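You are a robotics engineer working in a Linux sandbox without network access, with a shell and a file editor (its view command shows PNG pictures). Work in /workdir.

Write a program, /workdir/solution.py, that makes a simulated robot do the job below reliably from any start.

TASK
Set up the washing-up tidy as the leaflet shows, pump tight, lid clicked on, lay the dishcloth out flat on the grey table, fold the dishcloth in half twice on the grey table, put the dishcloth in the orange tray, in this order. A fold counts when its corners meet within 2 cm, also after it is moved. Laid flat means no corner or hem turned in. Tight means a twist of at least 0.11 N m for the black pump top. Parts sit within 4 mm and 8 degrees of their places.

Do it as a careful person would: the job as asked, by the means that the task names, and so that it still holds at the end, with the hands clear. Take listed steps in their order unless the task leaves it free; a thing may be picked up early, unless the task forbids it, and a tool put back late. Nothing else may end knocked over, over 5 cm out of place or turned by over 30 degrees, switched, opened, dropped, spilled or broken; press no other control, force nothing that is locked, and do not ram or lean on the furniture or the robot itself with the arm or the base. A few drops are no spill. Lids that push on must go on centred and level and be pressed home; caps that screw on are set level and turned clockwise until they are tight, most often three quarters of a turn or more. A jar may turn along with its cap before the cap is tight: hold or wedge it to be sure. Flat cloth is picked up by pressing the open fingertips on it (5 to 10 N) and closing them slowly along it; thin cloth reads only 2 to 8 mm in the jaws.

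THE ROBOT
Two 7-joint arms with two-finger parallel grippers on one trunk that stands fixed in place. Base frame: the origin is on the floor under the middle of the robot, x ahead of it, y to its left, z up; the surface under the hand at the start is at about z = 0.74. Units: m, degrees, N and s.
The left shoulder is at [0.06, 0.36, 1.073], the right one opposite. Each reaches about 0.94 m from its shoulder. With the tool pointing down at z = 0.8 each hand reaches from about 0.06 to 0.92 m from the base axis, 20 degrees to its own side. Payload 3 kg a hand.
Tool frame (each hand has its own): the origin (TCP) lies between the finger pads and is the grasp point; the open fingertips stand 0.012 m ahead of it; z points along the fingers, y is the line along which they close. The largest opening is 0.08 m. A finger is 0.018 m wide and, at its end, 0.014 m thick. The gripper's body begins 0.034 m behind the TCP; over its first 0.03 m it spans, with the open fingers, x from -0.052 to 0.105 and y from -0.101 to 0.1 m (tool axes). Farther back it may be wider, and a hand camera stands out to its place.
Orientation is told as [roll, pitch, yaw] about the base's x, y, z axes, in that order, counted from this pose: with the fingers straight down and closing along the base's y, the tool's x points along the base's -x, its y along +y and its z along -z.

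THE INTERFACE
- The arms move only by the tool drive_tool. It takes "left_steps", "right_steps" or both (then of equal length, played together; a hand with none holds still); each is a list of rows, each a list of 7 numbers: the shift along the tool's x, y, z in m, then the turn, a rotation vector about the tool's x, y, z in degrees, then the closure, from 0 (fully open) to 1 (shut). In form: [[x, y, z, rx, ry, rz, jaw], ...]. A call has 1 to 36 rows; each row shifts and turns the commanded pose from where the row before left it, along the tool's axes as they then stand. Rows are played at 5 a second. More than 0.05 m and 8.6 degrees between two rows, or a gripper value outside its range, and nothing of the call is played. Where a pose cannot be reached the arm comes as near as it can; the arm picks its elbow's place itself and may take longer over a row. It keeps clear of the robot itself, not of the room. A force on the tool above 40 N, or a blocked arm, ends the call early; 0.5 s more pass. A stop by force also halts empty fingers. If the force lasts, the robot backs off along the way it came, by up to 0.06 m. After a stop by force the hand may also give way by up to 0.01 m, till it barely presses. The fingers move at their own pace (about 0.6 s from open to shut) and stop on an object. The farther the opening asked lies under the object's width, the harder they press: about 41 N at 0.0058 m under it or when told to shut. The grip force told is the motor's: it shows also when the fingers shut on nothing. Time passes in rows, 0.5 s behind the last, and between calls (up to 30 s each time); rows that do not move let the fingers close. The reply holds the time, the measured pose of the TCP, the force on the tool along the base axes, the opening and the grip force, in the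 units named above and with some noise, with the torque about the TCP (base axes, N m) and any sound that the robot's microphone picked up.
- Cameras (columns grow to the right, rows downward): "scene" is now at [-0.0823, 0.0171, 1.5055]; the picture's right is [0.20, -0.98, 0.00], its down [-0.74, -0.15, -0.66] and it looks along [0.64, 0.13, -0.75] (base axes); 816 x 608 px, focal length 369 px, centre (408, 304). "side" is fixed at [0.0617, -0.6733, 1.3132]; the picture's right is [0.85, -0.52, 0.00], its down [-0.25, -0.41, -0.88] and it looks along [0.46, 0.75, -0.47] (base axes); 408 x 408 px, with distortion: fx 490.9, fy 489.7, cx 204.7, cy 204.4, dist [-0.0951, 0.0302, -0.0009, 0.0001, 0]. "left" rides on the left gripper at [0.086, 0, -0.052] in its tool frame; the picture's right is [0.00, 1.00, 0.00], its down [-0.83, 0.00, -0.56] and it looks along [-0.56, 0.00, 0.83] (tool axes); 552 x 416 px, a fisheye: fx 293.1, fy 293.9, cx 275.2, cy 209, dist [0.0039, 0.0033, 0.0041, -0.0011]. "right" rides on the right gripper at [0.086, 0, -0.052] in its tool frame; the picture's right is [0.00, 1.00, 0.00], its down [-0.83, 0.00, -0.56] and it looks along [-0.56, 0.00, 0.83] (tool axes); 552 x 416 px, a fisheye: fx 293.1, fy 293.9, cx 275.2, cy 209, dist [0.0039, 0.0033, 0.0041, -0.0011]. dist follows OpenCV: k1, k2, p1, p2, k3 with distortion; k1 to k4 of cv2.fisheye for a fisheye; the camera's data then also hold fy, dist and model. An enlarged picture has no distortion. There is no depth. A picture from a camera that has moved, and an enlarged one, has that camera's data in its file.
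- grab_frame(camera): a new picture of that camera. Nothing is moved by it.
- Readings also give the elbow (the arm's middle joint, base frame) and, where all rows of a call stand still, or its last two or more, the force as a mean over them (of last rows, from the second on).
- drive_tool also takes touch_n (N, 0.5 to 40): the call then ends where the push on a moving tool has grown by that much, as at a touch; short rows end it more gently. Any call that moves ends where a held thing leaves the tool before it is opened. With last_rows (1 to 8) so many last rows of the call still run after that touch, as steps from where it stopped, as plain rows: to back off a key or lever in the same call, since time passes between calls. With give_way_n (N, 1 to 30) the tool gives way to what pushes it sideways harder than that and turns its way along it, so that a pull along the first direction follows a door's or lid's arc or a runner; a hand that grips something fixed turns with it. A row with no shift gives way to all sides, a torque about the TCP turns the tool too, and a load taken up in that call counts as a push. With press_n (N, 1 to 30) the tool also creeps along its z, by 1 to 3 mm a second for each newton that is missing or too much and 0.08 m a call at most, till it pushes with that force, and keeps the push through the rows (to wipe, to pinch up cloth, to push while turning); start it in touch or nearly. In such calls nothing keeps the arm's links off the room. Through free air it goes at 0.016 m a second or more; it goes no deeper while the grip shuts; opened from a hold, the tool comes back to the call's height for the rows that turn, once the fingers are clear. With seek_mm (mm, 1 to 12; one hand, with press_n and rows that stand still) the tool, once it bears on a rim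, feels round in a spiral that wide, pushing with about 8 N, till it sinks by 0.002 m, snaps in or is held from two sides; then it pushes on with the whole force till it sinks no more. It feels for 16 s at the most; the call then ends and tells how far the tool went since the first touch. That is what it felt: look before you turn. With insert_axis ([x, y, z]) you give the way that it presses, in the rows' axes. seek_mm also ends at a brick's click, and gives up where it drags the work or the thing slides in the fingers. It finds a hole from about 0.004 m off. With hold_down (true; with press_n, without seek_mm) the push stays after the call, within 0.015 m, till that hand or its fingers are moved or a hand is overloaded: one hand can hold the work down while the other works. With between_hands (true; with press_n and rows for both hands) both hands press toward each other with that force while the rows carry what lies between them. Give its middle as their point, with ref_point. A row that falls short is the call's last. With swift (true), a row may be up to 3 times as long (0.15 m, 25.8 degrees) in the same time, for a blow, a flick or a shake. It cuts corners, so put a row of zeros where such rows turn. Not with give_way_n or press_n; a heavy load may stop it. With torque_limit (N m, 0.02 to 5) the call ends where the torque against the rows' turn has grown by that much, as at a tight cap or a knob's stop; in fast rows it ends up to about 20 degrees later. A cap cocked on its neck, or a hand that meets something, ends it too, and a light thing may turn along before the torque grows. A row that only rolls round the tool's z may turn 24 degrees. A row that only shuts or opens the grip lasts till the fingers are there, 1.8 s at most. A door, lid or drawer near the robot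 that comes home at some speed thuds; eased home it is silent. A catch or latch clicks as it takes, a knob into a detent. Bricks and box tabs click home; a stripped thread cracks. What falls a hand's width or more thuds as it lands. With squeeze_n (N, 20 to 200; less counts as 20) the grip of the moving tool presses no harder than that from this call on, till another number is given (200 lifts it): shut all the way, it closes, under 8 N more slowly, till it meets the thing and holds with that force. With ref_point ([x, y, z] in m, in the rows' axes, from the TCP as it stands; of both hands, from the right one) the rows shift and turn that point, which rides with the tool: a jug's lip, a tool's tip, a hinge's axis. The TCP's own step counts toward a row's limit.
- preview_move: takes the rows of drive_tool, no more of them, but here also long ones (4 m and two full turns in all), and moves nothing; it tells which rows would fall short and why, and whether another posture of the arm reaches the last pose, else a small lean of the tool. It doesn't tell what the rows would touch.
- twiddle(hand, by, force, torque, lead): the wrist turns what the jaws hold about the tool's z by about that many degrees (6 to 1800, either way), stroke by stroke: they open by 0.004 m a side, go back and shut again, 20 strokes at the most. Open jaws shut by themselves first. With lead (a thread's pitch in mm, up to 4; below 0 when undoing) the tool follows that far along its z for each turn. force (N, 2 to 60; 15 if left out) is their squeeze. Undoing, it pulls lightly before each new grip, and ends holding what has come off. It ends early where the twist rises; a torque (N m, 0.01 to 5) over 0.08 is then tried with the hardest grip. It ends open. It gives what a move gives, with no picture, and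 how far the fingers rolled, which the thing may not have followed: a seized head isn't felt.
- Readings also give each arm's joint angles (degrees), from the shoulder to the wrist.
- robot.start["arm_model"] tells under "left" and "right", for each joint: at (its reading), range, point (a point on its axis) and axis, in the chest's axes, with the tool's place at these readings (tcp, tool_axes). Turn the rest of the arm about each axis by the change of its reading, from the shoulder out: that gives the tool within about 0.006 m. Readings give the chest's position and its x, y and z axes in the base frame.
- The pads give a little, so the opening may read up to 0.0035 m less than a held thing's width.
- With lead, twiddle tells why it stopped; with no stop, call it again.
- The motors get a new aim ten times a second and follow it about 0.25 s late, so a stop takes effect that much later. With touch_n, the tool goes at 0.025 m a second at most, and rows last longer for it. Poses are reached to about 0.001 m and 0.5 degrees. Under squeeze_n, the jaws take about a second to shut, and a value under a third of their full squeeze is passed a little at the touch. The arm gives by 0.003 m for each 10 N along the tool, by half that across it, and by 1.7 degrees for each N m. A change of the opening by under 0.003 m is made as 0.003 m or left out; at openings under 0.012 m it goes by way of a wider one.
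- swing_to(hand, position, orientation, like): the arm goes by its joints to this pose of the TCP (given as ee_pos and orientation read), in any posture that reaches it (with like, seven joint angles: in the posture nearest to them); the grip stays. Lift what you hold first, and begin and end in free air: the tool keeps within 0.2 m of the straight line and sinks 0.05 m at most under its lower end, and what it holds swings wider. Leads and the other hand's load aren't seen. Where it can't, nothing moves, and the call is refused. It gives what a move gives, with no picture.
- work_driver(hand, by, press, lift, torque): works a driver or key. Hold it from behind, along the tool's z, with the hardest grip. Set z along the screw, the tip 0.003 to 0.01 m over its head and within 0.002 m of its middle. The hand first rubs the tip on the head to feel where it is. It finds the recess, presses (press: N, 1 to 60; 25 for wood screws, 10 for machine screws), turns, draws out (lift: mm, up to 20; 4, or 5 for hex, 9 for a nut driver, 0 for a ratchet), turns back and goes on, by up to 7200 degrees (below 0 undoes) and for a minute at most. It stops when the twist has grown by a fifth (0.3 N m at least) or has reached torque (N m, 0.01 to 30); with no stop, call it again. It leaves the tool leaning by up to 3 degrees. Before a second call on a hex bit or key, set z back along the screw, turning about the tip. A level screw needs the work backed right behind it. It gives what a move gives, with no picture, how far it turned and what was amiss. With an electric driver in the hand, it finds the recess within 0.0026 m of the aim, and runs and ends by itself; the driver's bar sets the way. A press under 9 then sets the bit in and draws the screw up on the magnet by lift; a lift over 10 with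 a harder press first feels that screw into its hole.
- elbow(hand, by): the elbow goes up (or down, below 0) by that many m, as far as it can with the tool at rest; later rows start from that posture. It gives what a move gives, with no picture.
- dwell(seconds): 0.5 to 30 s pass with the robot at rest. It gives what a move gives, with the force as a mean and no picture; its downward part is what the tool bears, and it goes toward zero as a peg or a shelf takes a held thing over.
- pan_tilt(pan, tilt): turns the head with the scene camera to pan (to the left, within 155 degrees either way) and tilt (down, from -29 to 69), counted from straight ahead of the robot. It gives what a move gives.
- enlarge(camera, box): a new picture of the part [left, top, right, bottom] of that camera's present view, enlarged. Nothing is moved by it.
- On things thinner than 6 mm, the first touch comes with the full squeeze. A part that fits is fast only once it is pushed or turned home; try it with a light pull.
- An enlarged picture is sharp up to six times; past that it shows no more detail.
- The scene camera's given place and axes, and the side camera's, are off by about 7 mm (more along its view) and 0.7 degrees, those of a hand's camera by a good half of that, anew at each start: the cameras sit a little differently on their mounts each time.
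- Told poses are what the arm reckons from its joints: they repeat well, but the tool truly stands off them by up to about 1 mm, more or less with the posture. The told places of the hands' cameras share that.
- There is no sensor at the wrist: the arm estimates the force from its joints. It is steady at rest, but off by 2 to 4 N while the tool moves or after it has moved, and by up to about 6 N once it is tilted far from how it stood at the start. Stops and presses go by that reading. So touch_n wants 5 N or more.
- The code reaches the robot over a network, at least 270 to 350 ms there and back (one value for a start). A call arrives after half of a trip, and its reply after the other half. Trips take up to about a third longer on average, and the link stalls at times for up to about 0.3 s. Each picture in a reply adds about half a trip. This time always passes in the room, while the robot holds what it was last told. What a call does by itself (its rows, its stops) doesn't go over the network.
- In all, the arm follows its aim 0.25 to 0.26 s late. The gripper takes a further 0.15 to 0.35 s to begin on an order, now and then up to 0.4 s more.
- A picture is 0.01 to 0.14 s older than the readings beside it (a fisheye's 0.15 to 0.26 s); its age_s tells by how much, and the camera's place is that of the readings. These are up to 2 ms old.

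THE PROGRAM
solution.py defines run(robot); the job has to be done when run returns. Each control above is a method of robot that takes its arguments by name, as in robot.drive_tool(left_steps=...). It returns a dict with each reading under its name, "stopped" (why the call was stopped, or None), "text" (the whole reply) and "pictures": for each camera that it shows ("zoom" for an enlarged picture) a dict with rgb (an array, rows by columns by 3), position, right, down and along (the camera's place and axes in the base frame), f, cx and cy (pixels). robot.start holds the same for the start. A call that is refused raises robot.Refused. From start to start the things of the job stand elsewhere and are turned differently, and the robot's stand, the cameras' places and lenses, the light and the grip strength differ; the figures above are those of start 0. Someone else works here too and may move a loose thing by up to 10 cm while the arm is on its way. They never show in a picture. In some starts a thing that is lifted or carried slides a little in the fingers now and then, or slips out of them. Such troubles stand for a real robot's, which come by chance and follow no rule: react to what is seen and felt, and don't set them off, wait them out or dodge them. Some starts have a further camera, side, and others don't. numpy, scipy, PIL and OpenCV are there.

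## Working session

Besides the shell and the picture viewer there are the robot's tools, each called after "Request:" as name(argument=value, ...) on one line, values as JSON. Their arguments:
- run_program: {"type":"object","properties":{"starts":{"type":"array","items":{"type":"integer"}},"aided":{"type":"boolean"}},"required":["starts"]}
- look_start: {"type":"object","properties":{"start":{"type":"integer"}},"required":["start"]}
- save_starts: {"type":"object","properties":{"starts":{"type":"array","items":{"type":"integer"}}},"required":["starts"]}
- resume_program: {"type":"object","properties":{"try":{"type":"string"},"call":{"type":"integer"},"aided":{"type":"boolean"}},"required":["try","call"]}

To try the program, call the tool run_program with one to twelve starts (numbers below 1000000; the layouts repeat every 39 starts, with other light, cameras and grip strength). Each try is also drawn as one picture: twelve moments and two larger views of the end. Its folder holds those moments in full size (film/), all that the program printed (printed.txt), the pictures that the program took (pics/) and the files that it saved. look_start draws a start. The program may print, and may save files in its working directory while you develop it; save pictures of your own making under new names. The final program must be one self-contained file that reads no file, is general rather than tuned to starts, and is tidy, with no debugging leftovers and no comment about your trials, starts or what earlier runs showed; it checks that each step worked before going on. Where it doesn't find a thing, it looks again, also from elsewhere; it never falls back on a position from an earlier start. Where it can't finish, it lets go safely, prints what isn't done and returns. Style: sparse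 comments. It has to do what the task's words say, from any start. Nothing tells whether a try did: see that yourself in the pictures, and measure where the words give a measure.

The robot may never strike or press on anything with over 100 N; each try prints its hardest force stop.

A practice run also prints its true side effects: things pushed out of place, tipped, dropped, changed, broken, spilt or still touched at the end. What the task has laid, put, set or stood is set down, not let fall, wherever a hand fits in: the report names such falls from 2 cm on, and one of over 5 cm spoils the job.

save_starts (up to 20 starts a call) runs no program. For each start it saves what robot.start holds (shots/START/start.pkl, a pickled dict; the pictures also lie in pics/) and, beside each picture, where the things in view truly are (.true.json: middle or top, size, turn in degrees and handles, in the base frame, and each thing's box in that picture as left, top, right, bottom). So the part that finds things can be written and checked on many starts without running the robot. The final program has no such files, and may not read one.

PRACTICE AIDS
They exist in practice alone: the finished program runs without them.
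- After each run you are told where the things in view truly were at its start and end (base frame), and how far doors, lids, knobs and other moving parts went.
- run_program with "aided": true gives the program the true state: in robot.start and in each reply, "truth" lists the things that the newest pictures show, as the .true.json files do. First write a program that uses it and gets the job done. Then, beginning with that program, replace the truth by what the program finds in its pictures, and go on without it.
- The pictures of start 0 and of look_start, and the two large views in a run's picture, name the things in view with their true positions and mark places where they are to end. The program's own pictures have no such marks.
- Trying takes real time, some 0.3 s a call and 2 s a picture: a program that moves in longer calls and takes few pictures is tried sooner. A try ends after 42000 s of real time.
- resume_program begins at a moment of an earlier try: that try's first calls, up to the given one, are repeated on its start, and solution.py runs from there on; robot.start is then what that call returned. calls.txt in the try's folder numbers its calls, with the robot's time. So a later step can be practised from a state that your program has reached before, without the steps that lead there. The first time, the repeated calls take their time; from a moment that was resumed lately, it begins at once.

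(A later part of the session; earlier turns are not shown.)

```bash
cd /workdir; cat src/g_courses.py src/g_laundry.py
```

```text
# ---------------------------------------------------------------- courses for one hand or both

# A way is a list of marks; the jaws close along the bearing `closing`, and `pace` is the length of a row.
Mark = namedtuple('Mark', 'pos closing tilt gap pace')
Step = namedtuple('Step', 'pos axes gap pace')
Course = namedtuple('Course', 'cost steps tag station', defaults=[None, None])
AWKWARD = 19


def steps_of(hand, way, flip, lean=0.0):
    """The fingertips tilt toward the closing bearing and lean to its left; high up, they also lean to keep the wrist in easy reach."""
    pos, closing, tilt, gap, pace = (np.array(column, float) for column in zip(*way))
    ahead, height = heading(closing), pos[:, 2] - TABLE
    axes = spin(tilt[:, None] * np.cross(ahead, UP)) @ spin((lean * ahead.T).T) @ spin((closing + flip)[:, None] * UP) @ tool_axes(0)
    wrist = pos - 0.207 * axes[..., 2] - hand.chain.points[0]
    far = np.clip(norm(wrist) - 0.755, 0, 0.1) * np.clip((height - 0.05) / 0.05, 0, 1)
    near = np.clip(0.28 - wrist[:, 0], 0, 0.11) * np.clip((height - 0.08) / 0.12, 0, 1)
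    ease = far[:, None] * unit(np.cross(wrist, UP)) + near[:, None] * LEFT
    return list(map(Step, pos, spin(300 * ease * (gap == 0)[:, None]) @ axes, gap, pace))


def refined(pos, axes):
    """Paths (first index) with poses put in so that no step is long, and where the given poses now are."""
    more, given = [(pos[0], axes[0])], [0]
    for i in range(len(pos) - 1):
        shift, turn = pos[i + 1] - pos[i], spin_of(axes[i + 1] @ np.swapaxes(axes[i], -1, -2))
        count = int(np.ceil(max(norm(shift).max() / 0.05, norm(turn).max() / 12) - 0.001))
        more += [(pos[i] + n / count * shift, spin(n / count * turn) @ axes[i]) for n in range(1, count + 1)]
        given.append(len(more) - 1)
    return *map(np.array, zip(*more)), np.array(given)


class Crew:
    """Chooses among courses and plays them. A plan gives a course for each hand that takes part."""

    def __init__(self, body, room):
        self.body, self.room, self.hands = body, room, (body.left, body.right)

    def rank(self, hand, courses, without, from_here=False):
        """The courses that the arm follows best, their costs, and the room that they take at each step."""
        level, *solids = self.room.solids('cloth', *without)
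        options = [(c.steps[0].pos, c.steps[0].axes, c.cost, n) for n, c in enumerate(courses)]
        if from_here:
            stations = [Station(cost, hand.pos, hand.axes, hand.pos, hand.q, None, n) for *_, cost, n in options]
        else:
            stations = hand.stations(options, [level] + solids, courses[0].steps[0].gap, 0.05, alone=True, keep=len(options))
        if not stations:
            raise Trouble(f'the {hand.name} hand cannot get there')
        poses = [[(s.above, s.axes)] + courses[s.tag].steps for s in stations]
        pos, axes, given = refined(*(np.array([[pose[i] for pose in row] for row in poses]).swapaxes(0, 1) for i in range(2)))
        q, fine = hand.chain.follow(np.array([s.q for s in stations]), pos, axes)
        cost = (np.array([s.cost for s in stations]) + np.maximum(20 - hand.chain.leeway(q).min(0), 0) / 10
                + np.maximum(50 - q[..., 3].min(0), 0) / 6 + np.maximum(10 - np.abs(q[..., 5]).min(0), 0) / 3 + 40 * ~fine.all(0))
        order = np.argsort(cost)
        keep = order[np.sort(np.unique([stations[i].tag for i in order], return_index=True)[1])][:48]
        q, pos, axes = q[:, keep], pos[:, keep], axes[:, keep]
        table = box(vec(self.room.front + 0.5, 0, TABLE - 0.1), (1, 2, 0.2))
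        fingers = np.array([carried(finger_spheres(step.gap), pos[i], axes[i]) for step, i in zip(courses[0].steps, given[1:])])
        room = np.vstack([clearance(solids + [table], hand.chain.spheres(q)) / 2, clearance(solids + [table], carried(PALM, pos, axes)),
                          clearance(solids, fingers)]).min(0)
        ranked = [courses[stations[i].tag]._replace(station=stations[i]) for i in keep]
        return ranked, cost[keep] + crowding(room) + 40 * (room < 0.003), hand.hull(q[given])

    def together(self, courses, from_here=False):
        """The cheapest plan for both hands, from a function that lists a hand's courses."""
        (lefts, left_costs, left_hulls), (rights, right_costs, right_hulls) = (self.rank(hand, courses(hand), (), from_here) for hand in self.hands)
        apart = np.array([separation(left_hulls[:, i, None], right_hulls).min(0) for i in range(len(lefts))])
        costs = left_costs[:, None] + right_costs + crowding(apart / 2) + 40 * (apart < 0.004)
        i, j = np.unravel_index(costs.argmin(), costs.shape)
        log('   PLAN both %.1f' % costs[i, j], lefts[i].tag, rights[j].tag, 'apart %.3f' % apart[i, j])  #DEV
        if costs[i, j] > AWKWARD:
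            raise Trouble('the hands cannot do that together')
        return dict(zip(self.hands, (lefts[i], rights[j])))

    def alone(self, courses, *without, hands=None):
        best = AWKWARD, None
        for hand in hands or self.hands:
            try:
                ranked, costs, _ = self.rank(hand, courses(hand), without)
            except Trouble:
                continue
            if costs.min() < best[0]:
                best = costs.min(), {hand: ranked[costs.argmin()]}
        if not best[1]:
            raise Trouble('neither hand can do that')
        log('   PLAN %s %.1f' % (next(iter(best[1])).name, best[0]), next(iter(best[1].values())).tag)  #DEV
        return best[1]

    def arrive(self, plan):
        """The hands come one after the other, a little wide of their places, and then to their first steps."""
        self.body.play({hand: [(*hand.aim, 1 - course.steps[0].gap / OPEN)] for hand, course in plan.items()})
        middle, hands = np.mean([course.station.pos for course in plan.values()], 0), list(plan)[::-1]
        hands[0].other.park(self.room.solids())
        for hand in hands:
            station = plan[hand].station
            places = station.above + np.array([0.04, 0.08, 0.12, 0.16])[:, None] * (unit(at_height(station.pos - middle, 0)) + UP / 2)
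            postures, fine = hand.chain.follow(station.q, places, [station.axes] * len(places))
            fine &= clearance(self.room.solids(), hand.hull(postures)) > 0.01
            hand.swing([station._replace(above=p, q=q) for p, q in zip(places[fine], postures[fine])] + [station], self.room.solids())
        self.play({hand: [c.steps[0]._replace(pos=c.station.above), c.steps[0]] for hand, c in plan.items()})

    def play(self, steps, **options):
        """Gives whether a touch has ended the steps; where the cloth slips out, they go on."""
        paths = {hand: [(*hand.aim, hand.jaw)] for hand in steps}
        for goals in zip(*steps.values()):
            goals = dict(zip(steps, goals))
            count = max(max(len(hand.path(goal.pos, goal.axes, goal.pace, 8.0, start=paths[hand][-1])),
                            abs(OPEN * (1 - paths[hand][-1][2]) - goal.gap) / (2 * goal.pace)) for hand, goal in goals.items())
            for hand, goal in goals.items():
                poses = hand.path(goal.pos, goal.axes, 1, 180, round(count), paths[hand][-1])
                jaws = np.linspace(paths[hand][-1][2], 1 - goal.gap / OPEN, len(poses) + 1)[1:]
                paths[hand] += [(pos, axes, jaw) for (pos, axes, _), jaw in zip(poses, jaws)]
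        stopped = self.body.play({hand: path[1:] for hand, path in paths.items()}, **options)['stopped'] or ''
        if 'left the tool' in stopped:
            log('   SLIP')  #DEV
            for hand in steps:
                hand.jaw = 1.0
            done = 1 + np.argmin([norm(step.pos - hand.pos) + 10 * step.gap for step in steps[hand]])
            return done < len(steps[hand]) and self.play({hand: rest[done:] for hand, rest in steps.items()}, **options)
        if stopped and 'touch_n' not in options:
            raise Trouble('a hand was stopped: ' + stopped)
        return bool(stopped)

    def perform(self, plan, first, last=None, **options):
        return self.play({hand: course.steps[first:last] for hand, course in plan.items()}, **options)

    def bear(self, plan, force, last):
        """Goes down to the second step till each hand bears with about that force, and on to the last step at that height."""
        rest = {hand: hand.force[2] for hand in plan}
        sinks = {hand: 0.7 * GIVE * force - 0.009 * norm(hand.axes[:2, 2]) for hand in plan}
        lowered = lambda hand, steps: [step._replace(pos=step.pos - sinks[hand] * UP) for step in steps]
        for _ in range(4):
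            self.play({hand: lowered(hand, course.steps[1:2] * 2) for hand, course in plan.items()})
            missing = {hand: force - (hand.force[2] - rest[hand] + (hand.pos[2] - hand.aim.pos[2]) / GIVE) / 2 for hand in plan}
            if max(map(abs, missing.values())) < 0.3 * force + 0.5:
                break
            sinks = {hand: sinks[hand] + GIVE * missing[hand] for hand in plan}
        self.play({hand: lowered(hand, course.steps[2:last]) for hand, course in plan.items()})

    def check_grip(self, plan, least, most):
        """Backs out unless the jaws of each hand are between these openings."""
        if any(hand.gap > most for hand in plan):
            self.body.play({hand: hand.path(count=3) for hand in plan})
        log('   HELD', [hand.gap for hand in plan])  #DEV
        if not all(least < hand.gap < most for hand in plan):
            self.back_out(plan)
            raise Trouble('the grip has missed')

    def back_out(self, plan):
        self.play({hand: [c.steps[0]._replace(pos=pos) for pos in (hand.pos, c.steps[0].pos, c.station.above)] for hand, c in plan.items()})
# ---------------------------------------------------------------- the dishcloth

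# How to pinch a corner: how far inside it, at what angle to its bisector, and from what opening.
Nip = namedtuple('Nip', 'depth angle opening')
NIPS = [Nip(0.031, 90, 0.046), Nip(0.02, 0, 0.036), Nip(0.026, 90, 0.056)]
FLIPS = (-90, 90)
HEM_GRIP, CORNER_GRIP = 0.018, 0.026


def pressing(pos, closing, gap):
    return [Mark(pos + 0.034 * UP, closing, 0, gap, 0.025), Mark(pos + 0.0135 * UP, closing, 0, gap, 0.005)]


def pinching(pos, closing, gap):
    way = pressing(pos, closing, gap)
    return way + [way[1]._replace(gap=0.014, pace=0.0023), way[1]._replace(gap=0, pace=0.03), Mark(pos + 0.03 * UP, closing, 0, 0, 0.01)]


def stroking(corner, inward, closing):
    """Skims outward over a corner, which turns back what stands up there, and pats it down."""
    way = [(0.1, 0.05, 0.04), (0.095, 0.02, 0.015), (0.06, 0.0175, 0.015), (0.012, 0.0175, 0.01), (0.012, 0.013, 0.002), (0.012, 0.05, 0.02)]
    return [Mark(corner + inset * inward + height * UP, closing, 0, 0, pace) for inset, height, pace in way]


def dropping(pos, closing, side):
    low = at_height(pos, TABLE + 0.024)
    return [Mark(low, closing, 0, gap, 0.01) for gap in (0, 0.014, 0.046)] + [Mark(low + (0.02, 0.02 * side, 0.09), closing, 0, 0.046, 0.02)]


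def scooping(tip, front, depth, tilt):
    """The lower finger goes under cloth that overhangs the table, turns it up and waits there for the other finger."""
    sine, cosine, overhang = np.sin(np.radians(tilt)), np.cos(np.radians(tilt)), front - tip[0]
    outside, under, top = -overhang - 0.008, min(depth * sine + 0.002 - 0.87 * overhang, -0.003), depth + 0.004 - overhang
    sunk = min(0.027, 0.078 * sine - 0.014)
    fingertip = [(outside, 0.025, 0.078, 0.025), (outside, -sunk, 0.078, 0.012), (under, -sunk, 0.078, 0.012), (under, -0.01, 0.078, 0.005),
                 (0.6 * under + 0.4 * top, 0.002, 0.078, 0.005), (top, 0.014, 0.06, 0.005), (top, 0.014, 0.014, 0.005), (top, 0.014, 0, 0.03)]
    return [Mark(vec(front + x, tip[1], TABLE + z) + gap / 2 * vec(cosine, 0, sine) - 0.012 * vec(sine, 0, -cosine), 0, tilt, gap, pace)
            for x, z, gap, pace in fingertip]


def landing(goal, tilt, side):
    """Lays a scooped hem down on `goal` and sweeps the rear finger over it."""
    end = goal + (0.012 * np.sin(np.radians(tilt)) - 0.028, 0, 0.028)
    return [Mark(end, 0, -tilt, gap, 0.015) for gap in (0, 0.014, 0.022)] + [
        Mark(end + (0.04, 0, 0.004), 0, -0.8 * tilt, 0.022, 0.012), Mark(end + (0.04, 0.02 * side, 0.08), 0, -0.3 * tilt, 0.022, 0.02)]


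def paging(tip, goal, tilt, end_tilt):
    """Carries a scooped hem over to the far one like a page."""
    arc = [(0.14, 0.25, tilt), (0.325, 0.375, 0.6 * tilt), (0.5, 0.41, 0), (0.675, 0.36, -0.6 * end_tilt), (0.81, 0.24, -end_tilt)]
    return [Mark(tip + share * (goal - tip) + height * norm(goal - tip) * UP, 0, angle, 0, 0.02) for share, height, angle in arc]


def stowing(start, goal, turn, tilt, end_tilt):
    """Lifts the packet by its corner and trails it down so that this corner ends on `goal`."""
    lifted, over = start + (0.13, 0, 0.22), goal + 0.21 * heading(turn) + 0.25 * UP
    way = [Mark(start + (0.04, 0, 0.08), 0, tilt, 0, 0.025)] + [Mark(lifted + s * (over - lifted), s * turn, 15, 0, 0.025) for s in (0, 0.5, 1)]
    trail = [(0.2, 0.2, 0), (0.13, 0.14, 0), (0.07, 0.085, 0), (0.024, 0.04, 0), (0.024, 0.04, 0.014), (0.024, 0.042, 0.026),
             (-0.02, 0.055, 0.026), (-0.02, 0.12, 0.026)]
    return way + [Mark(goal + reach * heading(turn) + height * UP, turn, end_tilt, gap, 0.015) for reach, height, gap in trail]


class Laundry:
    """Lays the dishcloth flat, folds it and puts it in the tray, which is slid out of the way meanwhile."""

    def __init__(self, body, room, eyes):
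        self.body, self.room, self.eyes, self.crew = body, room, eyes, Crew(body, room)
        self.front, self.near = room.front, min(room.front + 0.027, 0.46)
        self.lane = np.clip(room.wall - 0.609, -0.025, 0.02 if self.front > 0.27 else 0.005)
        self.middle = vec(self.front + 0.2, self.lane, TABLE)
        self.centre = room.cloth[:, :3].mean(0)
        # A table close to the robot leaves less room for a tilted hand.
        self.tilt, self.overhang, self.behind = (35, 0.019, 0.05) if self.front > 0.27 else (20, 0.013, 0.035)
        self.home, self.rounds = None, iter(range(45))

    def work(self):
        self.home = self.eyes.find_tray()
        for attempt in range(3):
            try:
                self.make_room()
                quad = self.lay_flat()
                for step in (self.fold, self.fold, self.stow):
                    quad = np.roll(self.check_shape(self.insist(step, quad)), 1, 0)
                tray = self.room.things['tray']
                if (np.abs((quad - tray.pos) @ tray.axes) > np.array(BOXES['tray']) / 2).any():
                    raise Trouble('the dishcloth is not in the tray')
                return
            except Trouble as trouble:
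                log('TROUBLE', trouble)  #DEV
                self.withdraw()
                if attempt == 2:
                    self.move_tray(self.home)
                    raise trouble

    def insist(self, step, quad):
        """Repeats a step that fails, for as long as the cloth keeps its shape."""
< truncated lines 247-377 >
...45 and tugs < 2 and self.tug(seen):
                    tugs += 1
                else:
                    self.spread(seen, misses)
                    tugs, misses, shares, smoothed, swivelled = 0, 0, [], False, False
            except Trouble as trouble:
                log('TROUBLE', trouble)  #DEV
                tugs, misses = 0, misses + 1
                self.withdraw()
        raise Trouble('the dishcloth does not lie flat')

    def swivel(self, quad):
        """Gives the cloth a quarter turn, with the hands on two opposite corners if they can."""
        centre, end = quad.mean(0), self.middle + 0.02 * AHEAD
        log('SWIVEL'); mark(text='swivel')  #DEV
        for quarter, corners in ((90, quad[[3, 1]]), (-90, quad[[0, 2]])):
            turn = quarter + 90 - bearing(quad[0] - quad[1])

            def courses(hand):
                arm = 0.65 * (corners[int(hand.side < 0)] - centre)
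                way = lambda closing: pressing(centre + arm, closing, 0.03) + [
                    Mark(centre + min(2 * s, 1) * (end - centre) + spin(s * turn * UP) @ arm + height * UP, closing + s * turn, 0, 0.03, 0.012)
                    for s, height in [(n / 8, 0.0135) for n in range(1, 9)] + [(1, 0.07)]]
                return [Course(0, steps_of(hand, way(closing), 90), closing) for closing in range(-180, 180, 30)]

            try:
                plan = self.crew.together(courses)
            except Trouble:
                continue
            self.crew.arrive(plan)
            self.centre = end
            return self.crew.bear(plan, 4, None)
        self.slide(centre, end, 90)

    def smooth(self, quad, *groups):
        inward = unit(unit(np.roll(quad, 1, 0) - quad) + unit(np.roll(quad, -1, 0) - quad))
        log('SMOOTH'); mark(text='smooth')  #DEV
        for group in groups:
            way = lambda closing: sum((stroking(quad[i], inward[i], closing) for i in group), [])
            plan = self.crew.alone(lambda hand: [Course(0, steps_of(hand, way(closing), 90), closing) for closing in range(-180, 180, 30)])
            self.crew.arrive(plan)
            self.crew.perform(plan, 1)

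    def tug(self, seen):
        """Draws out the less clear end of the likeliest hem; gives whether there was need."""
        for first, second in seen.hems()[:1]:
            tip, chord = max(first, second, key=lambda tip: tip.misfit), first.pos - second.pos
            start = at_height(tip.pos, TABLE) + 0.016 * heading(tip.inward)
            end = start + 0.06 * unit(unit(start - self.centre) + 0.5 * unit(np.cross(chord, UP)))
            if (tip.misfit > 0.2 or norm(chord) < 0.17) and min(start[0], end[0]) > self.front + 0.03:
                log('TUG %.2f %.2f' % (first.misfit, second.misfit)); mark(first.pos, second.pos, text='tug')  #DEV
                try:
                    self.slide(start, end, gap=0)
                except Trouble:
                    return False
                return True
        return False

    def laying(self, y, drop):
        """Places for a held hem, from which what hangs below it is drawn over the table's edge onto its top."""
        back, end = self.front - self.behind, self.near + drop
        ramp = np.linspace((back, y, TABLE + drop - 0.045), (end - 0.04, y, TABLE + 0.051), 5)
        return [vec(back, y, TABLE + drop + 0.05), *ramp, vec(end, y, TABLE + 0.036)]

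    def spread(self, seen, misses):
        """Hangs the cloth from the likeliest hem and lays it down."""
        hems = [hem for hem in seen.hems() if min(tip.pos[0] for tip in hem) > self.front + 0.008][:3]
        first = misses // len(NIPS) % max(len(hems), 1)
        for tips in hems[first:] + hems[:first]:
            for away in (True, False):
                ends = tips if away else tips[::-1]
                if abs(wrap(90 - bearing(ends[0].pos - ends[1].pos))) < 115:
                    try:
                        plan, steps = self.plan_spread(dict(zip(self.crew.hands, ends)), NIPS[misses % len(NIPS)], away)
                    except Trouble:
                        continue
                    log('SPREAD', 'away' if away else 'toward', ['%.2f' % t.misfit for t in ends], 'nip', misses % 3); mark(*(t.pos for t in ends), text='spread')  #DEV
                    return self.hang_and_lay(plan, steps, 0.0065 + 0.0007 * misses)
            if self.present(*tips):
                return
        tip = min(seen.tips(), key=lambda tip: tip.misfit, default=None)
        self.drag_out(at_height(tip.pos, TABLE) + 0.03 * heading(tip.inward) if tip and misses % 2 == 0 else self.centre)

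    def present(self, left, right):
        """Slides the cloth so that these tips lie side by side at its back; gives whether there was need."""
        turn, end = wrap(90 - bearing(left.pos - right.pos)), self.middle + 0.02 * AHEAD
        end[1] -= (spin(turn * UP) @ ((left.pos + right.pos) / 2 - self.centre))[1]
        needed = abs(turn) > 20 or norm(end - self.centre) > 0.05
        if needed:
            self.slide(self.centre, end, np.clip(turn, -90, 90))
        return needed

    def plan_spread(self, tips, nip, away):
        """Gives a plan, and a function for its steps once the span between the hands is known."""
        places = {hand: at_height(tip.pos, TABLE) + nip.depth * heading(tip.inward) for hand, tip in tips.items()}
        bar = places[self.body.left] - places[self.body.right]
        swing, low = wrap(90 - bearing(bar)), places[self.body.right] + bar / 2 + 0.07 * UP
        top = vec(np.clip(low[0] - 0.1 * away, max(self.front + 0.1, 0.42), 0.62), self.lane, TABLE + 0.37)

        def steps(hand, style, span, drop=0.305):
            (flip, skew, lean, end_lean), inward = style, tips[hand].inward
            start, arm = inward + nip.angle + skew, hand.side * unit(bar) * max(0.46 * norm(bar), 0.1)
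            turn = swing + wrap((180 + 45 * hand.side if away else -45 * hand.side) - inward - swing) - skew
            way = pinching(places[hand], start, nip.opening)
            way += [Mark(low + s * (top - low) + spin(s * swing * UP) @ arm, start + s * turn, 0, 0, 0.045 if s else 0.01) for s in np.linspace(0, 1, 7)]
            way += [Mark(top + hand.side * span / 2 * LEFT, start + turn, 0, 0, 0.0035)]
            way += [Mark(pos, start + turn, 0, 0, 0.03) for pos in self.laying(self.lane + hand.side * span / 2, drop)]
            way += dropping(way[-1].pos, start + turn, hand.side)
            return steps_of(hand, way, flip, np.interp(range(len(way)), [5, 11], [lean, end_lean]))

        leans = [(0, 0), (0, -15), (0, 15), (-15, 0), (15, 0), (-15, -15), (15, 15), (-25, -15), (25, 15)]
        styles = [(flip, skew, *lean) for flip in FLIPS for skew in (0, -20, 20) for lean in leans]
        courses = lambda hand: [Course(abs(s[1]) / 15 + abs(s[2]) / 15 + abs(s[3]) / 30, steps(hand, s, 0.196) + steps(hand, s, 0.28, 0.25)[12:], s)
                                for s in styles]
        return self.crew.together(courses), steps

    def hang_and_lay(self, plan, steps, thickest):
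        crew, (left, right) = self.crew, self.crew.hands
        crew.arrive(plan)
        crew.bear(plan, 8, 4)
        crew.check_grip(plan, 0.0012, thickest)
        crew.perform(plan, 4, 5)
        if crew.perform(plan, 5, 6, **({'touch_n': 7} if norm(left.pos - right.pos) < 0.2 else {})):
            crew.back_out(plan)
            raise Trouble('the two grips are too close along the cloth')
        crew.perform(plan, 6, 12)
        if min(left.gap, right.gap) > 0.0008 and norm(left.pos - right.pos) < 0.32:
            crew.play({hand: steps(hand, course.tag, 0.33)[12:13] for hand, course in plan.items()}, touch_n=5)
        span = max(norm(left.pos - right.pos) - 0.004, 0.196)
        log('   SPAN %.3f' % span, left.gap, right.gap)  #DEV
        crew.play({hand: steps(hand, course.tag, span, CLOTH[int(span < 0.26)] - 0.025)[13:] for hand, course in plan.items()})
        self.centre = self.middle

    def offer(self, quad, count, y, overhang):
        """Slides the cloth till its first one or two corners hang over the table's edge; gives its corners."""
        goal = vec(self.front - overhang, y, TABLE)
        for _ in range(4):
            turn = -bearing(quad[2] - quad[0] if count == 1 else np.cross(quad[0] - quad[1], UP))
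            centre, point = quad.mean(0), quad[:count].mean(0)
            told_offer(quad, count, goal)  #DEV
            if np.abs(quad[:count, 0] - goal[0]).max() < 0.006 and abs(point[1] - y) < 0.015 and abs(turn) < 8:
                return quad
            end = goal + spin(turn * UP) @ (centre - point)
            self.slide(centre, end + 0.003 * unit(end - centre), turn)
            meant = end + (quad - centre) @ spin(turn * UP).T
            self.quad = quad = matched(self.look().quad(), meant)
            # What droops shows less overhang than it has.
            droops = quad[:count, 0] < self.front - 0.003
            quad[:count, 0] = np.where(droops, np.minimum(quad, meant)[:count, 0], quad[:count, 0])
        raise Trouble('the dishcloth does not slide to the edge of the table')

    def scoop(self, plan, least):
        crew = self.crew
        crew.arrive(plan)
        if crew.perform(plan, 1, 3, touch_n=10):
            crew.back_out(plan)
            raise Trouble('a finger has met something at the edge of the table')
        crew.perform(plan, 3, 8)
        crew.check_grip(plan, least, 0.012)

    def carry_hem(self, courses):
        """Scoops with both hands and goes on, by a new plan if an arm has put its elbow elsewhere."""
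        plan = self.crew.together(courses)
        self.scoop(plan, 0.0012)
        if all(abs(hand.q[2] - course.station.q[2]) < 20 for hand, course in plan.items()):
            return self.crew.perform(plan, 8)
        log('   REPLAN')  #DEV
        rest = lambda hand: [c._replace(steps=c.steps[8:]) for c in courses(hand) if c.tag[0] == plan[hand].tag[0]]
        self.crew.perform(self.crew.together(rest, from_here=True), 0)

    def hem_courses(self, hand, tip, goal, arc, care=0.0):
        """Courses that scoop the hem at `tip`, follow arc(end tilt) and land it on `goal`."""
        ways = {tilt: scooping(tip, self.front, HEM_GRIP, self.tilt) + arc(tilt) + landing(goal, tilt, hand.side) for tilt in (25, 12, 0)}
        leans = [(lean, lean - hand.side * more) for lean in (0, -9, 9, -17, 17, -25, 25) for more in (0, 11)]
        return [Course(np.abs(lean).sum() / 30 + care * abs(lean[0]) + (25 - tilt) / 10, steps_of(hand, way, flip, np.interp(range(len(way)), [9, 11], lean)), (flip, lean, tilt))
                for tilt, way in ways.items() for flip in FLIPS for lean in leans]

    def turn_over(self, seen):
        """Hangs the cloth from its near hem and lays it down again."""
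        quad = seen.quad()
        reach, length = seen.near_side() + (0.025, -0.025), CLOTH[int(sides_of(quad)[0] < 0.295)]
        log('TURN OVER', reach.round(3), length); mark(text='turn over')  #DEV
        quad = self.offer(quad, 2, self.lane, self.overhang)
        tips = dict(zip(self.crew.hands, quad[0] + reach[:, None] * unit(quad[1] - quad[0])))

        def courses(hand):
            stops = self.laying(tips[hand][1], length - 0.023)[:-1]
            arc = lambda tilt: [Mark(tips[hand] + (0.035, 0, 0.14), 0, self.tilt / 2, 0, 0.025)] + [
                Mark(pos, 0, -share * tilt, 0, 0.03) for pos, share in zip(stops, (0, 0, 0.2, 0.5, 0.8, 1))]
            return self.hem_courses(hand, tips[hand], vec(self.near + length, tips[hand][1], TABLE), arc)

        self.carry_hem(courses)
        self.centre = self.middle

    def fold(self, quad):
        """Folds the side from the first to the second corner onto the one opposite; gives where the corners should then be."""
        log('FOLD'); mark(text='fold')  #DEV
        quad = self.offer(quad, 2, self.lane, self.overhang)
        near, far, half = quad[:2], quad[:1:-1], max(sides_of(quad)[0] / 2 - 0.025, 0.065)
        allowance, layers, loose = (vec(0.004, 0.001, 0), 2, (2, 3)) if half > 0.09 else (vec(0, 0.004, 0), 4, (3,))

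        def courses(hand):
            tip = near.mean(0) + hand.side * half * unit(near[0] - near[1])
            goal = far.mean(0) + hand.side * (half + 0.002) * unit(far[0] - far[1]) + allowance
            return self.hem_courses(hand, tip, goal, lambda tilt: paging(tip, goal, self.tilt, tilt), 0.1)

        self.carry_hem(courses)
        folded = np.vstack([(near + far) / 2, quad[2:]])
        with suppress(Trouble):
            self.smooth(folded + 0.0011 * layers * UP, loose)
        return folded

    def check_shape(self, model):
        """The cloth's corners, if it has the model's shape."""
        self.centre = model.mean(0)
        seen = self.look()
        quad = matched(seen.quad(), model)
        errors = sides_of(quad) - sides_of(model)
        log('   SHAPE sides', np.round(sides_of(quad) * 1000), 'errors', np.round(errors * 1000), 'moved', np.round((quad - model)[:, :2] * 1000).tolist(), 'fill %.2f' % (seen.share * CLOTH.prod() / np.prod(sides_of(quad)) ** 0.5))  #DEV
        if np.abs(errors).max() > 0.018:
            raise Trouble('the corners of the dishcloth do not meet')
        return quad

    def stow(self, quad):
        """Takes the packet by its first corner, where all four of the cloth's lie, and lays it in the tray."""
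        log('STOW'); mark(text='stow')  #DEV
        shape = (quad - quad[0]) @ spin(-bearing(quad[2] - quad[0]) * UP).T
        others = solids_of('tray', self.home) + self.room.solids('cloth', 'tray')[1:]
        ys = self.lane + np.arange(-0.04, 0.2, 0.01)
        rooms = np.array([clearance(others, balls(np.linspace(shape, np.roll(shape, 1, 0), 8).reshape(-1, 3) + (self.front - 0.027, y, TABLE + 0.01))) for y in ys])
        quad = self.offer(quad, 1, ys[np.minimum(rooms, 0.04).argmax()], 0.008 + self.overhang)
        self.move_tray(self.home)
        tray, sides = self.room.things['tray'], quad[[1, 3]] - quad[0]
        turns = [wrap(bearing(sign * tray.axes[:, 1]) - bearing(max(sides, key=norm))) for sign in (1, -1)]
        models = {turn: tray.pos + (quad - quad.mean(0)) @ spin(turn * UP).T for turn in turns}
        starts = {tilt: scooping(quad[0], self.front, CORNER_GRIP, tilt) for tilt in (self.tilt, self.tilt - 5)}
        ways = [(abs(turn) / 90 + (self.tilt - tilt) / 3 + (35 - end_tilt) / 10, start + stowing(start[-1].pos, models[turn][0], turn, tilt, end_tilt), turn)
                for turn in turns for tilt, start in starts.items() for end_tilt in (35, 20, 5)]
        plan = self.crew.alone(lambda hand: [Course(cost + abs(lean) / 15, steps_of(hand, way, flip, np.interp(range(len(way)), [8, 11], [0, lean])), turn)
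                                             for cost, way, turn in ways for flip in FLIPS for lean in (0, -12, 12, -24, 24)], 'tray')
        self.scoop(plan, 0.0035)
        self.crew.perform(plan, 8)
        return models[next(iter(plan.values())).tag]
```

```bash
cd /workdir; cat src/c_view.py dev/told.py; cat dev/r_lie.py | head -80
```

```text
# ---------------------------------------------------------------- pictures

LENS_AT = vec(0.086, 0, -0.052)
CLEAR_SIGHT = unit(vec(-0.375, 0, 0.927))  # middle of what a hand camera sees past the fingers


class View:
    """A picture and its camera; `mount` corrects the camera's place and turn in the frame `holder`."""

    def __init__(self, picture, holder=np.eye(3), mount=np.zeros(6)):
        self.rgb = np.asarray(picture['rgb'], np.float32)
        self.told = Pose(vec(picture['position']), Rotation.from_matrix(np.c_[picture['right'], picture['down'], picture['along']]).as_matrix())
        self.focal = vec(picture['f'], picture.get('fy', picture['f']))
        self.centre = vec(picture['cx'], picture['cy'])
        self.fisheye = np.r_[1, picture['dist']][::-1] if picture.get('model') == 'fisheye' else None
        self.holder = holder
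        self.correct(mount)

    def correct(self, mount):
        self.pos = self.told.pos + self.holder @ mount[:3]
        self.axes = spin(self.holder @ mount[3:]) @ self.told.axes

    def project(self, points):
        d = (points - self.pos) @ self.axes
        if self.fisheye is None:
            return self.centre + self.focal * d[..., :2] / np.maximum(d[..., 2:], 1e-6)
        off = np.maximum(norm(d[..., :2]), 1e-9)
        angle = np.arctan2(off, d[..., 2])
        return self.centre + self.focal * d[..., :2] * (angle * np.polyval(self.fisheye, angle ** 2) / off)[..., None]

    def rays(self, pixels):
        flat = (pixels - self.centre) / self.focal
        depth = np.ones(flat.shape[:-1])
        if self.fisheye is not None:
            angle = off = np.maximum(norm(flat), 1e-9)
            for _ in range(4):
                angle = off / np.polyval(self.fisheye, angle ** 2)
            depth = off / np.tan(angle)
        return unit(np.concatenate([flat, depth[..., None]], -1)) @ self.axes.T

    def on_plane(self, pixels, z):
        rays = self.rays(pixels)
        return self.pos + rays * ((z - self.pos[2]) / rays[..., 2])[..., None]

    def shows(self, points):
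        pixels = self.project(points)
        return pixels.min() > 8 and (self.rgb.shape[1::-1] - pixels).min() > 8

    def sample(self, points, image=None):
        pixels = self.project(points).astype(np.float32)
        return cv2.remap(self.rgb if image is None else image, pixels[..., 0], pixels[..., 1], cv2.INTER_LINEAR)


def disc(radius):
    return cv2.getStructuringElement(cv2.MORPH_ELLIPSE, (2 * radius + 1,) * 2)


def ground_grid(centre, half, step, yaw=0.0):
    """Points of a level square, rows running against its x and columns against its y."""
    line = -np.arange(-half, half + step / 2, step)
    return centre + line[:, None, None] * heading(yaw) + line[None, :, None] * heading(yaw + 90)


def viewpoints(target, distance, leans=(0, 10, 20), yaws=np.arange(-180, 180, 15.0)):
    options = []
    for lean in leans:
        for yaw in yaws:
            axes = tool_axes(yaw, 22 - lean)
            options.append((target - axes @ (distance * CLEAR_SIGHT + LENS_AT), axes, abs(lean - leans[0]) / 10, None))
    return options
NAMES = {'tidy base': 'base', 'brown soap bottle': 'bottle', 'black pump top': 'pump', 'pump block': 'block', 'brush dish': 'dish',
         'round pot brush': 'brush', 'steel tin': 'tin', 'wooden tin lid': 'lid', 'orange tray': 'tray', 'tidy leaflet': 'leaflet'}


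def told(name, pose, fit, guess=None):
    t = {NAMES.get(k): v for k, v in _LOG['truth'].items()}.get('base' if 'well' in name else name)
    s = '   SEEN %s fit %.2f at %s yaw %.0f' % (name, fit, pose.pos.round(4), bearing(pose.axes[:, 0 if pose.axes[2, 2] > 0.7 else 2]))
    if guess is not None: s += ' moved %s' % ((pose.pos - guess.pos)[:2] * 1000).round(1)
    if t:
        c = np.array(t['centre'])
        if 'well' in name: c = c + WELLS[name.split()[0]][0] * heading(t['yaw'])
        p = on(pose, (0.0085, 0, 0.045)) if name == 'pump' else pose.pos
        s += ' err %s true yaw %.0f tilt %.0f foot %.3f' % (((p - c)[:2] * 1000).round(1), t['yaw'], t['tilt'], t['foot_top_z'][0])
    log(s)


def true_cloth():
    c = _LOG['truth'].get('dishcloth')
    return (np.array(c['own_corners']), c['lies_open'], c['top_z']) if c else (np.zeros((4, 3)), 0, 0)


def told_cloth(outline):
    C, op, top = true_cloth()
    _LOG['pic'] = _LOG.get('pic', 0) + 1
    D = norm(C[:, None] - C) * 1000
    log('CLOTH %d share %.2f open %.2f top %.0f' % (_LOG['pic'], outline.share, op, 1000 * (top - TABLE)), ' '.join('(%3.0f %4.0f %2.0f)' % tuple(q) for q in 1000 * (C - TABLE * UP)),
        '| %.0f %.0f %.0f %.0f max %.0f' % (D[0, 1], D[1, 2], D[2, 3], D[3, 0], D.max()), '' if outline.whole else 'CUT')
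    if 'runs' not in os.getcwd(): return
    im = np.clip(outline.image[..., ::-1] * 1.3, 0, 255).astype(np.uint8).copy()
    px = lambda p: (int((outline.grid[0, 0, 1] - p[1]) * 1000), int((outline.grid[0, 0, 0] - p[0]) * 1000))
    if op:
        for i, c in enumerate(C): cv2.circle(im, px(c), 2, (0, 0, 255), -1); cv2.putText(im, str(i), px(c), 0, 0.6, (0, 255, 255))
    _LOG['im'], _LOG['px'] = im, px
    mark()


def mark(*points, text=''):
    if 'im' not in _LOG: return
    for p in points: cv2.circle(_LOG['im'], _LOG['px'](p), 9, (255, 0, 255), 2)
    if text: _LOG['line'] = (_LOG['pic'], _LOG['line'][1] + 1 if _LOG.get('line', (0,))[0] == _LOG['pic'] else 0); cv2.putText(_LOG['im'], text, (80, 520 - 26 * _LOG['line'][1]), 0, 0.8, (0, 255, 255), 2)
    cv2.imwrite('top%02d.jpg' % _LOG['pic'], _LOG['im'][70:530, 70:530])


def told_offer(quad, count, goal):
    C = true_cloth()[0]
    near = [C[norm((C - q)[:, :2]).argmin()] for q in quad[:count]]
    log('   offer off', np.round((quad[:count, 0] - goal[0]) * 1000, 1), 'y %.0f' % (1000 * (quad[:count, 1].mean() - goal[1])), 'true - seen', [np.round((c - q) * 1000).tolist() for c, q in zip(near, quad)])
_look = Eyes.look
def look(self, wide=False):
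    got = {}
    call = self.body.call
    def spy(control, **a):
        got['r'] = call(control, **a); return got['r']
    self.body.call = spy
    try: sight = _look(self, wide)
    finally: del self.body.call
    if _LOG.get('keep') and 'runs' in os.getcwd():
        p = dict(got['r']['pictures']['left' if wide else 'zoom']); p['rgb'] = cv2.imencode('.png', np.asarray(p['rgb'], np.uint8))[1]
        with open('sights.pkl', 'ab') as f:
            pickle.dump(dict(tag=_LOG['keep'], n=_LOG['n'], wide=wide, picture=p, holder=self.hand.axes, tcp=self.hand.pos, gap=self.hand.gap, mount=self.mount, grey=self.grey,
                             truth={NAMES.get(k, k): v for k, v in _LOG['truth'].items()}, things={k: tuple(v) for k, v in self.room.things.items()},
                             edges=(self.room.front, self.room.wall), fitted=list(self.room.fitted), load=self.hand.load), f)
    return sight
Eyes.look = look
def topple(tidy, name, grip, origin, random):
    hand, room = tidy.hand, tidy.room
    solids, options = room.solids()[1:], []
    for k in range(150):
        yaw = random.uniform(0, 360); foot = origin.pos + random.normal(0, 0.02 + k / 3000, 3) * (1, 1, 0)
        if foot[0] < room.front + 0.09 or clearance(solids, spheres_of(name, toppled(name, foot + ROUND[name][-1][-1] / 2 * heading(yaw), yaw))) < 0.008: continue
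        for roll in range(0, 360, 90):
            pose = Pose(at_height(foot, TABLE + ROUND[name][0][0] * np.sin(np.radians(55))), spin(yaw * UP) @ spin([0, 55, 0]) @ spin(roll * UP))
            options.append((*tool_on(pose, grip), k / 50, yaw))
    station = hand.swing(hand.stations(options, room.solids(), OPEN, 0.1), room.solids())
    tidy.lower(station.pos, 0.008); hand.set_gap(OPEN); tidy.origin, hand.load = None, np.zeros((0, 4))
    hand.move(station.above)
    log('TOPPLED', name, 'toward', round(station.tag))
    return station.tag
def run(robot):
    body, room = Body(robot), Room(); eyes = Eyes(body, room); _LOG['keep'] = 'explore'
    first = eyes.visit(vec(0.48, 0.3, TABLE), 0.5, yaws=(0, -15, 15)); eyes.find_edges(first); eyes.survey(calibrate=True)
    first.correct(eyes.mount); eyes.find_edges(first)
    room.cloth = balls(lattice(room.front + np.arange(0.05, 0.5, 0.05), room.wall - np.arange(0.5, 0.9, 0.05), [TABLE + 0.03]), 0.04)
    tidy, hand, random = Tidy(body, room, eyes), body.left, np.random.default_rng(start_no())
    where = lambda name: np.array({NAMES.get(k): v for k, v in _LOG['truth'].items()}[name]['centre'])
    def close(name, tag):
        _LOG['keep'] = tag; yaw = random.uniform(-180, 180)
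        for distance, more in ((0.25, 0), (0.25, 120), (0.18, 120)):
            try: eyes.visit(at_height(where(name), TABLE + 0.02), distance, (0, 10, 20), yaw + more + np.arange(-60, 61, 15.0))
            except Trouble as t: log('no view', t)
    for name in ('brush', 'bottle', 'tin'):
        for attempt in range(2):
            try:
                if name == 'brush' and not attempt: close(name, 'upright ' + name)
                _LOG['keep'] = 'pick ' + name
                origin = room.things[name]; grip = tidy.pick(name, tidy.plan(name)[1], PARTS[name].width)
                yaw = topple(tidy, name, grip, origin, random)
                room.things[name] = toppled(name, where(name), yaw)
                close(name, 'lying %s %.0f' % (name, yaw))
                room.things[name] = toppled(name, where(name), yaw)
                break
            except Trouble as t:
                log('TROUBLE', t); tidy.withdraw(); _LOG['keep'] = 'again ' + name
                eyes.visit(vec(room.front + 0.23, room.wall - 0.25, TABLE), 0.5)
                t = {NAMES.get(k): v for k, v in _LOG['truth'].items()}[name]
                if t['tilt'] > 45:
                    room.things[name] = toppled(name, where(name), 0); close(name, 'lying %s ?' % name); break
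                room.things[name] = upright(at_height(where(name), TABLE))
    _LOG['keep'] = 'survey'
    for distance, leans, yaw in zip((0.5, 0.46, 0.46), ((0, 10, 20), (15, 5, 25), (10, 0, 20)), (0, 80, -150)):
        with suppress(Trouble): eyes.visit(vec(room.front + 0.23, room.wall - 0.25, TABLE), distance, leans, yaw + np.array([0, 15, -15, 30, -30]))
    _LOG['keep'] = 'mouth'
    with suppress(Trouble):
        tin = room.things['tin']
        for more in (0, 180):
            eyes.visit(at_height(where('tin'), TABLE + 0.02), 0.25, (35, 45, 25), bearing(tin.axes[:, 2]) + more + np.array([0, 15, -15, 30, -30]))
```

```bash
cd /workdir; grep -n "def insist" src/g_laundry.py; sed -n '/def insist/,/def swivel/p' src/g_laundry.py
```

```text
95:    def insist(self, step, quad):
    def insist(self, step, quad):
        """Repeats a step that fails, for as long as the cloth keeps its shape."""
        self.quad = quad
        for _ in range(3):
            try:
                return step(self.quad)
            except Trouble as trouble:
                log('TROUBLE', trouble)  #DEV
                self.withdraw()
                seen = self.look()
                if self.pull_in(seen):
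                    seen = self.look()
                self.quad = matched(seen.quad(), self.quad)
                if np.abs(sides_of(self.quad) - sides_of(quad)).max() > 0.01:
                    raise trouble
        raise Trouble('the dishcloth cannot be gripped')

    def withdraw(self):
        """Lowers what is still held over the table, lets go and lifts the hands."""
        holding = [hand for hand in self.crew.hands if hand.jaw == 1 and hand.gap > 0.001 and hand.pos[2] > TABLE + 0.06]
        if holding:
            self.body.play({hand: hand.path(vec(self.front + 0.27, hand.pos[1], TABLE + 0.05), step=1, count=20) for hand in holding})
        for hand in self.crew.hands:
            if hand.pos[2] < TABLE + 0.06 or hand in holding:
                hand.set_gap(max(hand.gap, 0.03))
                hand.move(at_height(hand.pos, max(hand.pos[2], TABLE + 0.1)))

    def look(self):
        seen = self.eyes.find_cloth(at_height(self.centre, TABLE))
        self.centre = at_height(seen.centre, TABLE)
        return seen

    def make_room(self):
        """Gets the cloth off the tray and the tray to the back of the table."""
        parked = upright((min(self.front + 0.55, 0.94), self.room.wall - 0.789, TABLE), 90)
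        for _ in range(3):
            seen, tray = self.look(), self.room.things['tray']
            inside = solids_of('tray', tray)[0](seen.grid[seen.mask > 0] + 0.008 * UP) < -0.004
            if inside.mean() < 0.003:
                break
            if inside.mean() > 0.25:
                self.drag_out(self.centre + 0.004 * UP)
            else:
                self.slide(self.centre, self.centre + 0.08 * LEFT)
        self.move_tray(parked)

    def move_tray(self, goal):
        """Slides the tray by its near rim, sideways at the front of the table and lengthwise along the counter."""
        crew, hand = self.crew, self.body.right
        for _ in range(5):
            tray = self.eyes.find_tray()
            ahead = [max((sign * pose.axes[:, 1] for sign in (1, -1)), key=lambda a: a[0]) for pose in (tray, goal)]
            (start, end), yaws = (pose.pos - 0.1185 * a + 0.02 * UP for pose, a in zip((tray, goal), ahead)), bearing(np.array(ahead))
            if norm(tray.pos - goal.pos) < 0.012 and abs(yaws[1] - yaws[0]) < 6:
                return
            back = int(end[0] > start[0])
            bend = vec(min(start[0], end[0]), (start, end)[back][1], end[2]), yaws[back]
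            way = lambda pos, yaw: [
                Mark(start + 0.03 * UP, yaws[0], 0, 0.03, 0.025), Mark(start, yaws[0], 0, 0.03, 0.01), Mark(start, yaws[0], 0, 0, 0.03),
                Mark(*bend, 0, 0, 0.02), Mark(pos, yaw, 0, 0, 0.025), Mark(pos, yaw, 0, 0.03, 0.03), Mark(pos + 0.1 * UP, yaw, 0, 0.03, 0.03)]
            courses = [Course(cost + abs(lean) / 10, steps_of(hand, way(*stop), flip, lean), stop)
                       for cost, stop in ((0, (end, yaws[1])), (8, bend)) for flip in FLIPS for lean in (0, -8, 8, -16, 16)]
            plan = crew.alone(lambda _: courses, 'tray', hands=[hand])
            crew.arrive(plan)
            if crew.perform(plan, 1, 2, touch_n=8) or crew.perform(plan, 2, 3) or hand.gap < 0.001:
                crew.back_out(plan)
            else:
                crew.perform(plan, 3)
                pos, yaw = plan[hand].tag
                self.room.things['tray'] = upright(at_height(pos, TABLE) + 0.1185 * heading(yaw), yaw + 90)
        raise Trouble('the tray does not go where it should')

    def slide(self, start, end, turn=0.0, gap=0.07):
        """Drags the cloth under the fingertips."""
        def courses(hand):
            way = lambda closing: pressing(start, closing, gap) + [
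                Mark(start + share * (end - start) + height * UP, closing + share * turn, 0, gap, 0.012)
                for share, height in ((0.33, 0.0135), (0.67, 0.0135), (1, 0.0135), (1, 0.07))]
            return [Course(0, steps_of(hand, way(closing), 90), closing) for closing in range(-180, 180, 30)]

        log('SLIDE', start[:2].round(3), end[:2].round(3), round(turn)); mark(start, end)  #DEV
        plan = self.crew.alone(courses)
        self.crew.arrive(plan)
        self.crew.bear(plan, 4, None)
        self.centre = self.centre + (end - start) * (gap > 0)

    def pull_in(self, seen):
        """Slides the cloth onto the table if it hangs over the edge; gives whether it did."""
        overhangs = seen.edge[:, 0].min() < self.front + 0.003
        if overhangs:
            start = vec(max(self.centre[0], self.front + 0.04), self.centre[1:])
            self.slide(start, start + 0.05 * AHEAD)
        return overhangs

    def drag_out(self, pos):
        """Picks the cloth up with one hand and trails it over the free part of the table."""
        stops = [pos + 0.3 * UP, self.middle + (-0.1, 0, 0.33), self.middle + (0.13, 0, 0.04)]

        def courses(hand):
            way = lambda closing: pinching(pos, closing, 0.056) + [Mark(p, closing, 0, 0, 0.03) for p in stops] + dropping(stops[-1], closing, 0)
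            return [Course(0, steps_of(hand, way(closing), 90), closing) for closing in range(-180, 180, 30)]

        log('DRAG OUT'); mark(pos, text='drag out')  #DEV
        plan = self.crew.alone(courses, 'tray')
        self.crew.arrive(plan)
        self.crew.bear(plan, 8, 4)
        self.crew.check_grip(plan, 0.0012, 0.03)
        self.crew.perform(plan, 4)
        self.centre = self.middle

    def lay_flat(self):
        """Spreads the cloth by two corners, then turns it over and smooths it till it is quite flat."""
        tugs, misses, shares, smoothed, swivelled, passes = 0, 0, [], False, False, 0.9
        for _ in self.rounds:
            seen = self.look()
            try:
                if self.pull_in(seen):
                    continue
                if seen.share > 0.95 and not smoothed:
                    smoothed = True
                    self.smooth(seen.quad(), (2, 1), (3, 0))
                    continue
                flat = shares and seen.share > 0.9 and seen.flaw() < passes
                if flat and sides_of(seen.quad())[0] < CLOTH.mean():
                    return seen.quad()
                gaining = len(shares) < (4 if seen.share > 0.9 else 2) or seen.share > max(shares) + 0.03
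                if flat or not gaining and not swivelled and seen.share > 0.75:
                    shares, smoothed, swivelled = [0] if flat else [], False, True
                    self.swivel(seen.quad())
                elif gaining and seen.share > 0.55 and np.diff(seen.near_side()) > 0.19:
                    shares, smoothed, passes = shares + [seen.share], False, max(passes + 0.1 * (seen.share > 0.9), 1)
                    self.turn_over(seen)
                elif seen.share < 0.45 and tugs < 2 and self.tug(seen):
                    tugs += 1
                else:
                    self.spread(seen, misses)
                    tugs, misses, shares, smoothed, swivelled = 0, 0, [], False, False
            except Trouble as trouble:
                log('TROUBLE', trouble)  #DEV
                tugs, misses = 0, misses + 1
                self.withdraw()
        raise Trouble('the dishcloth does not lie flat')

    def swivel(self, quad):
```

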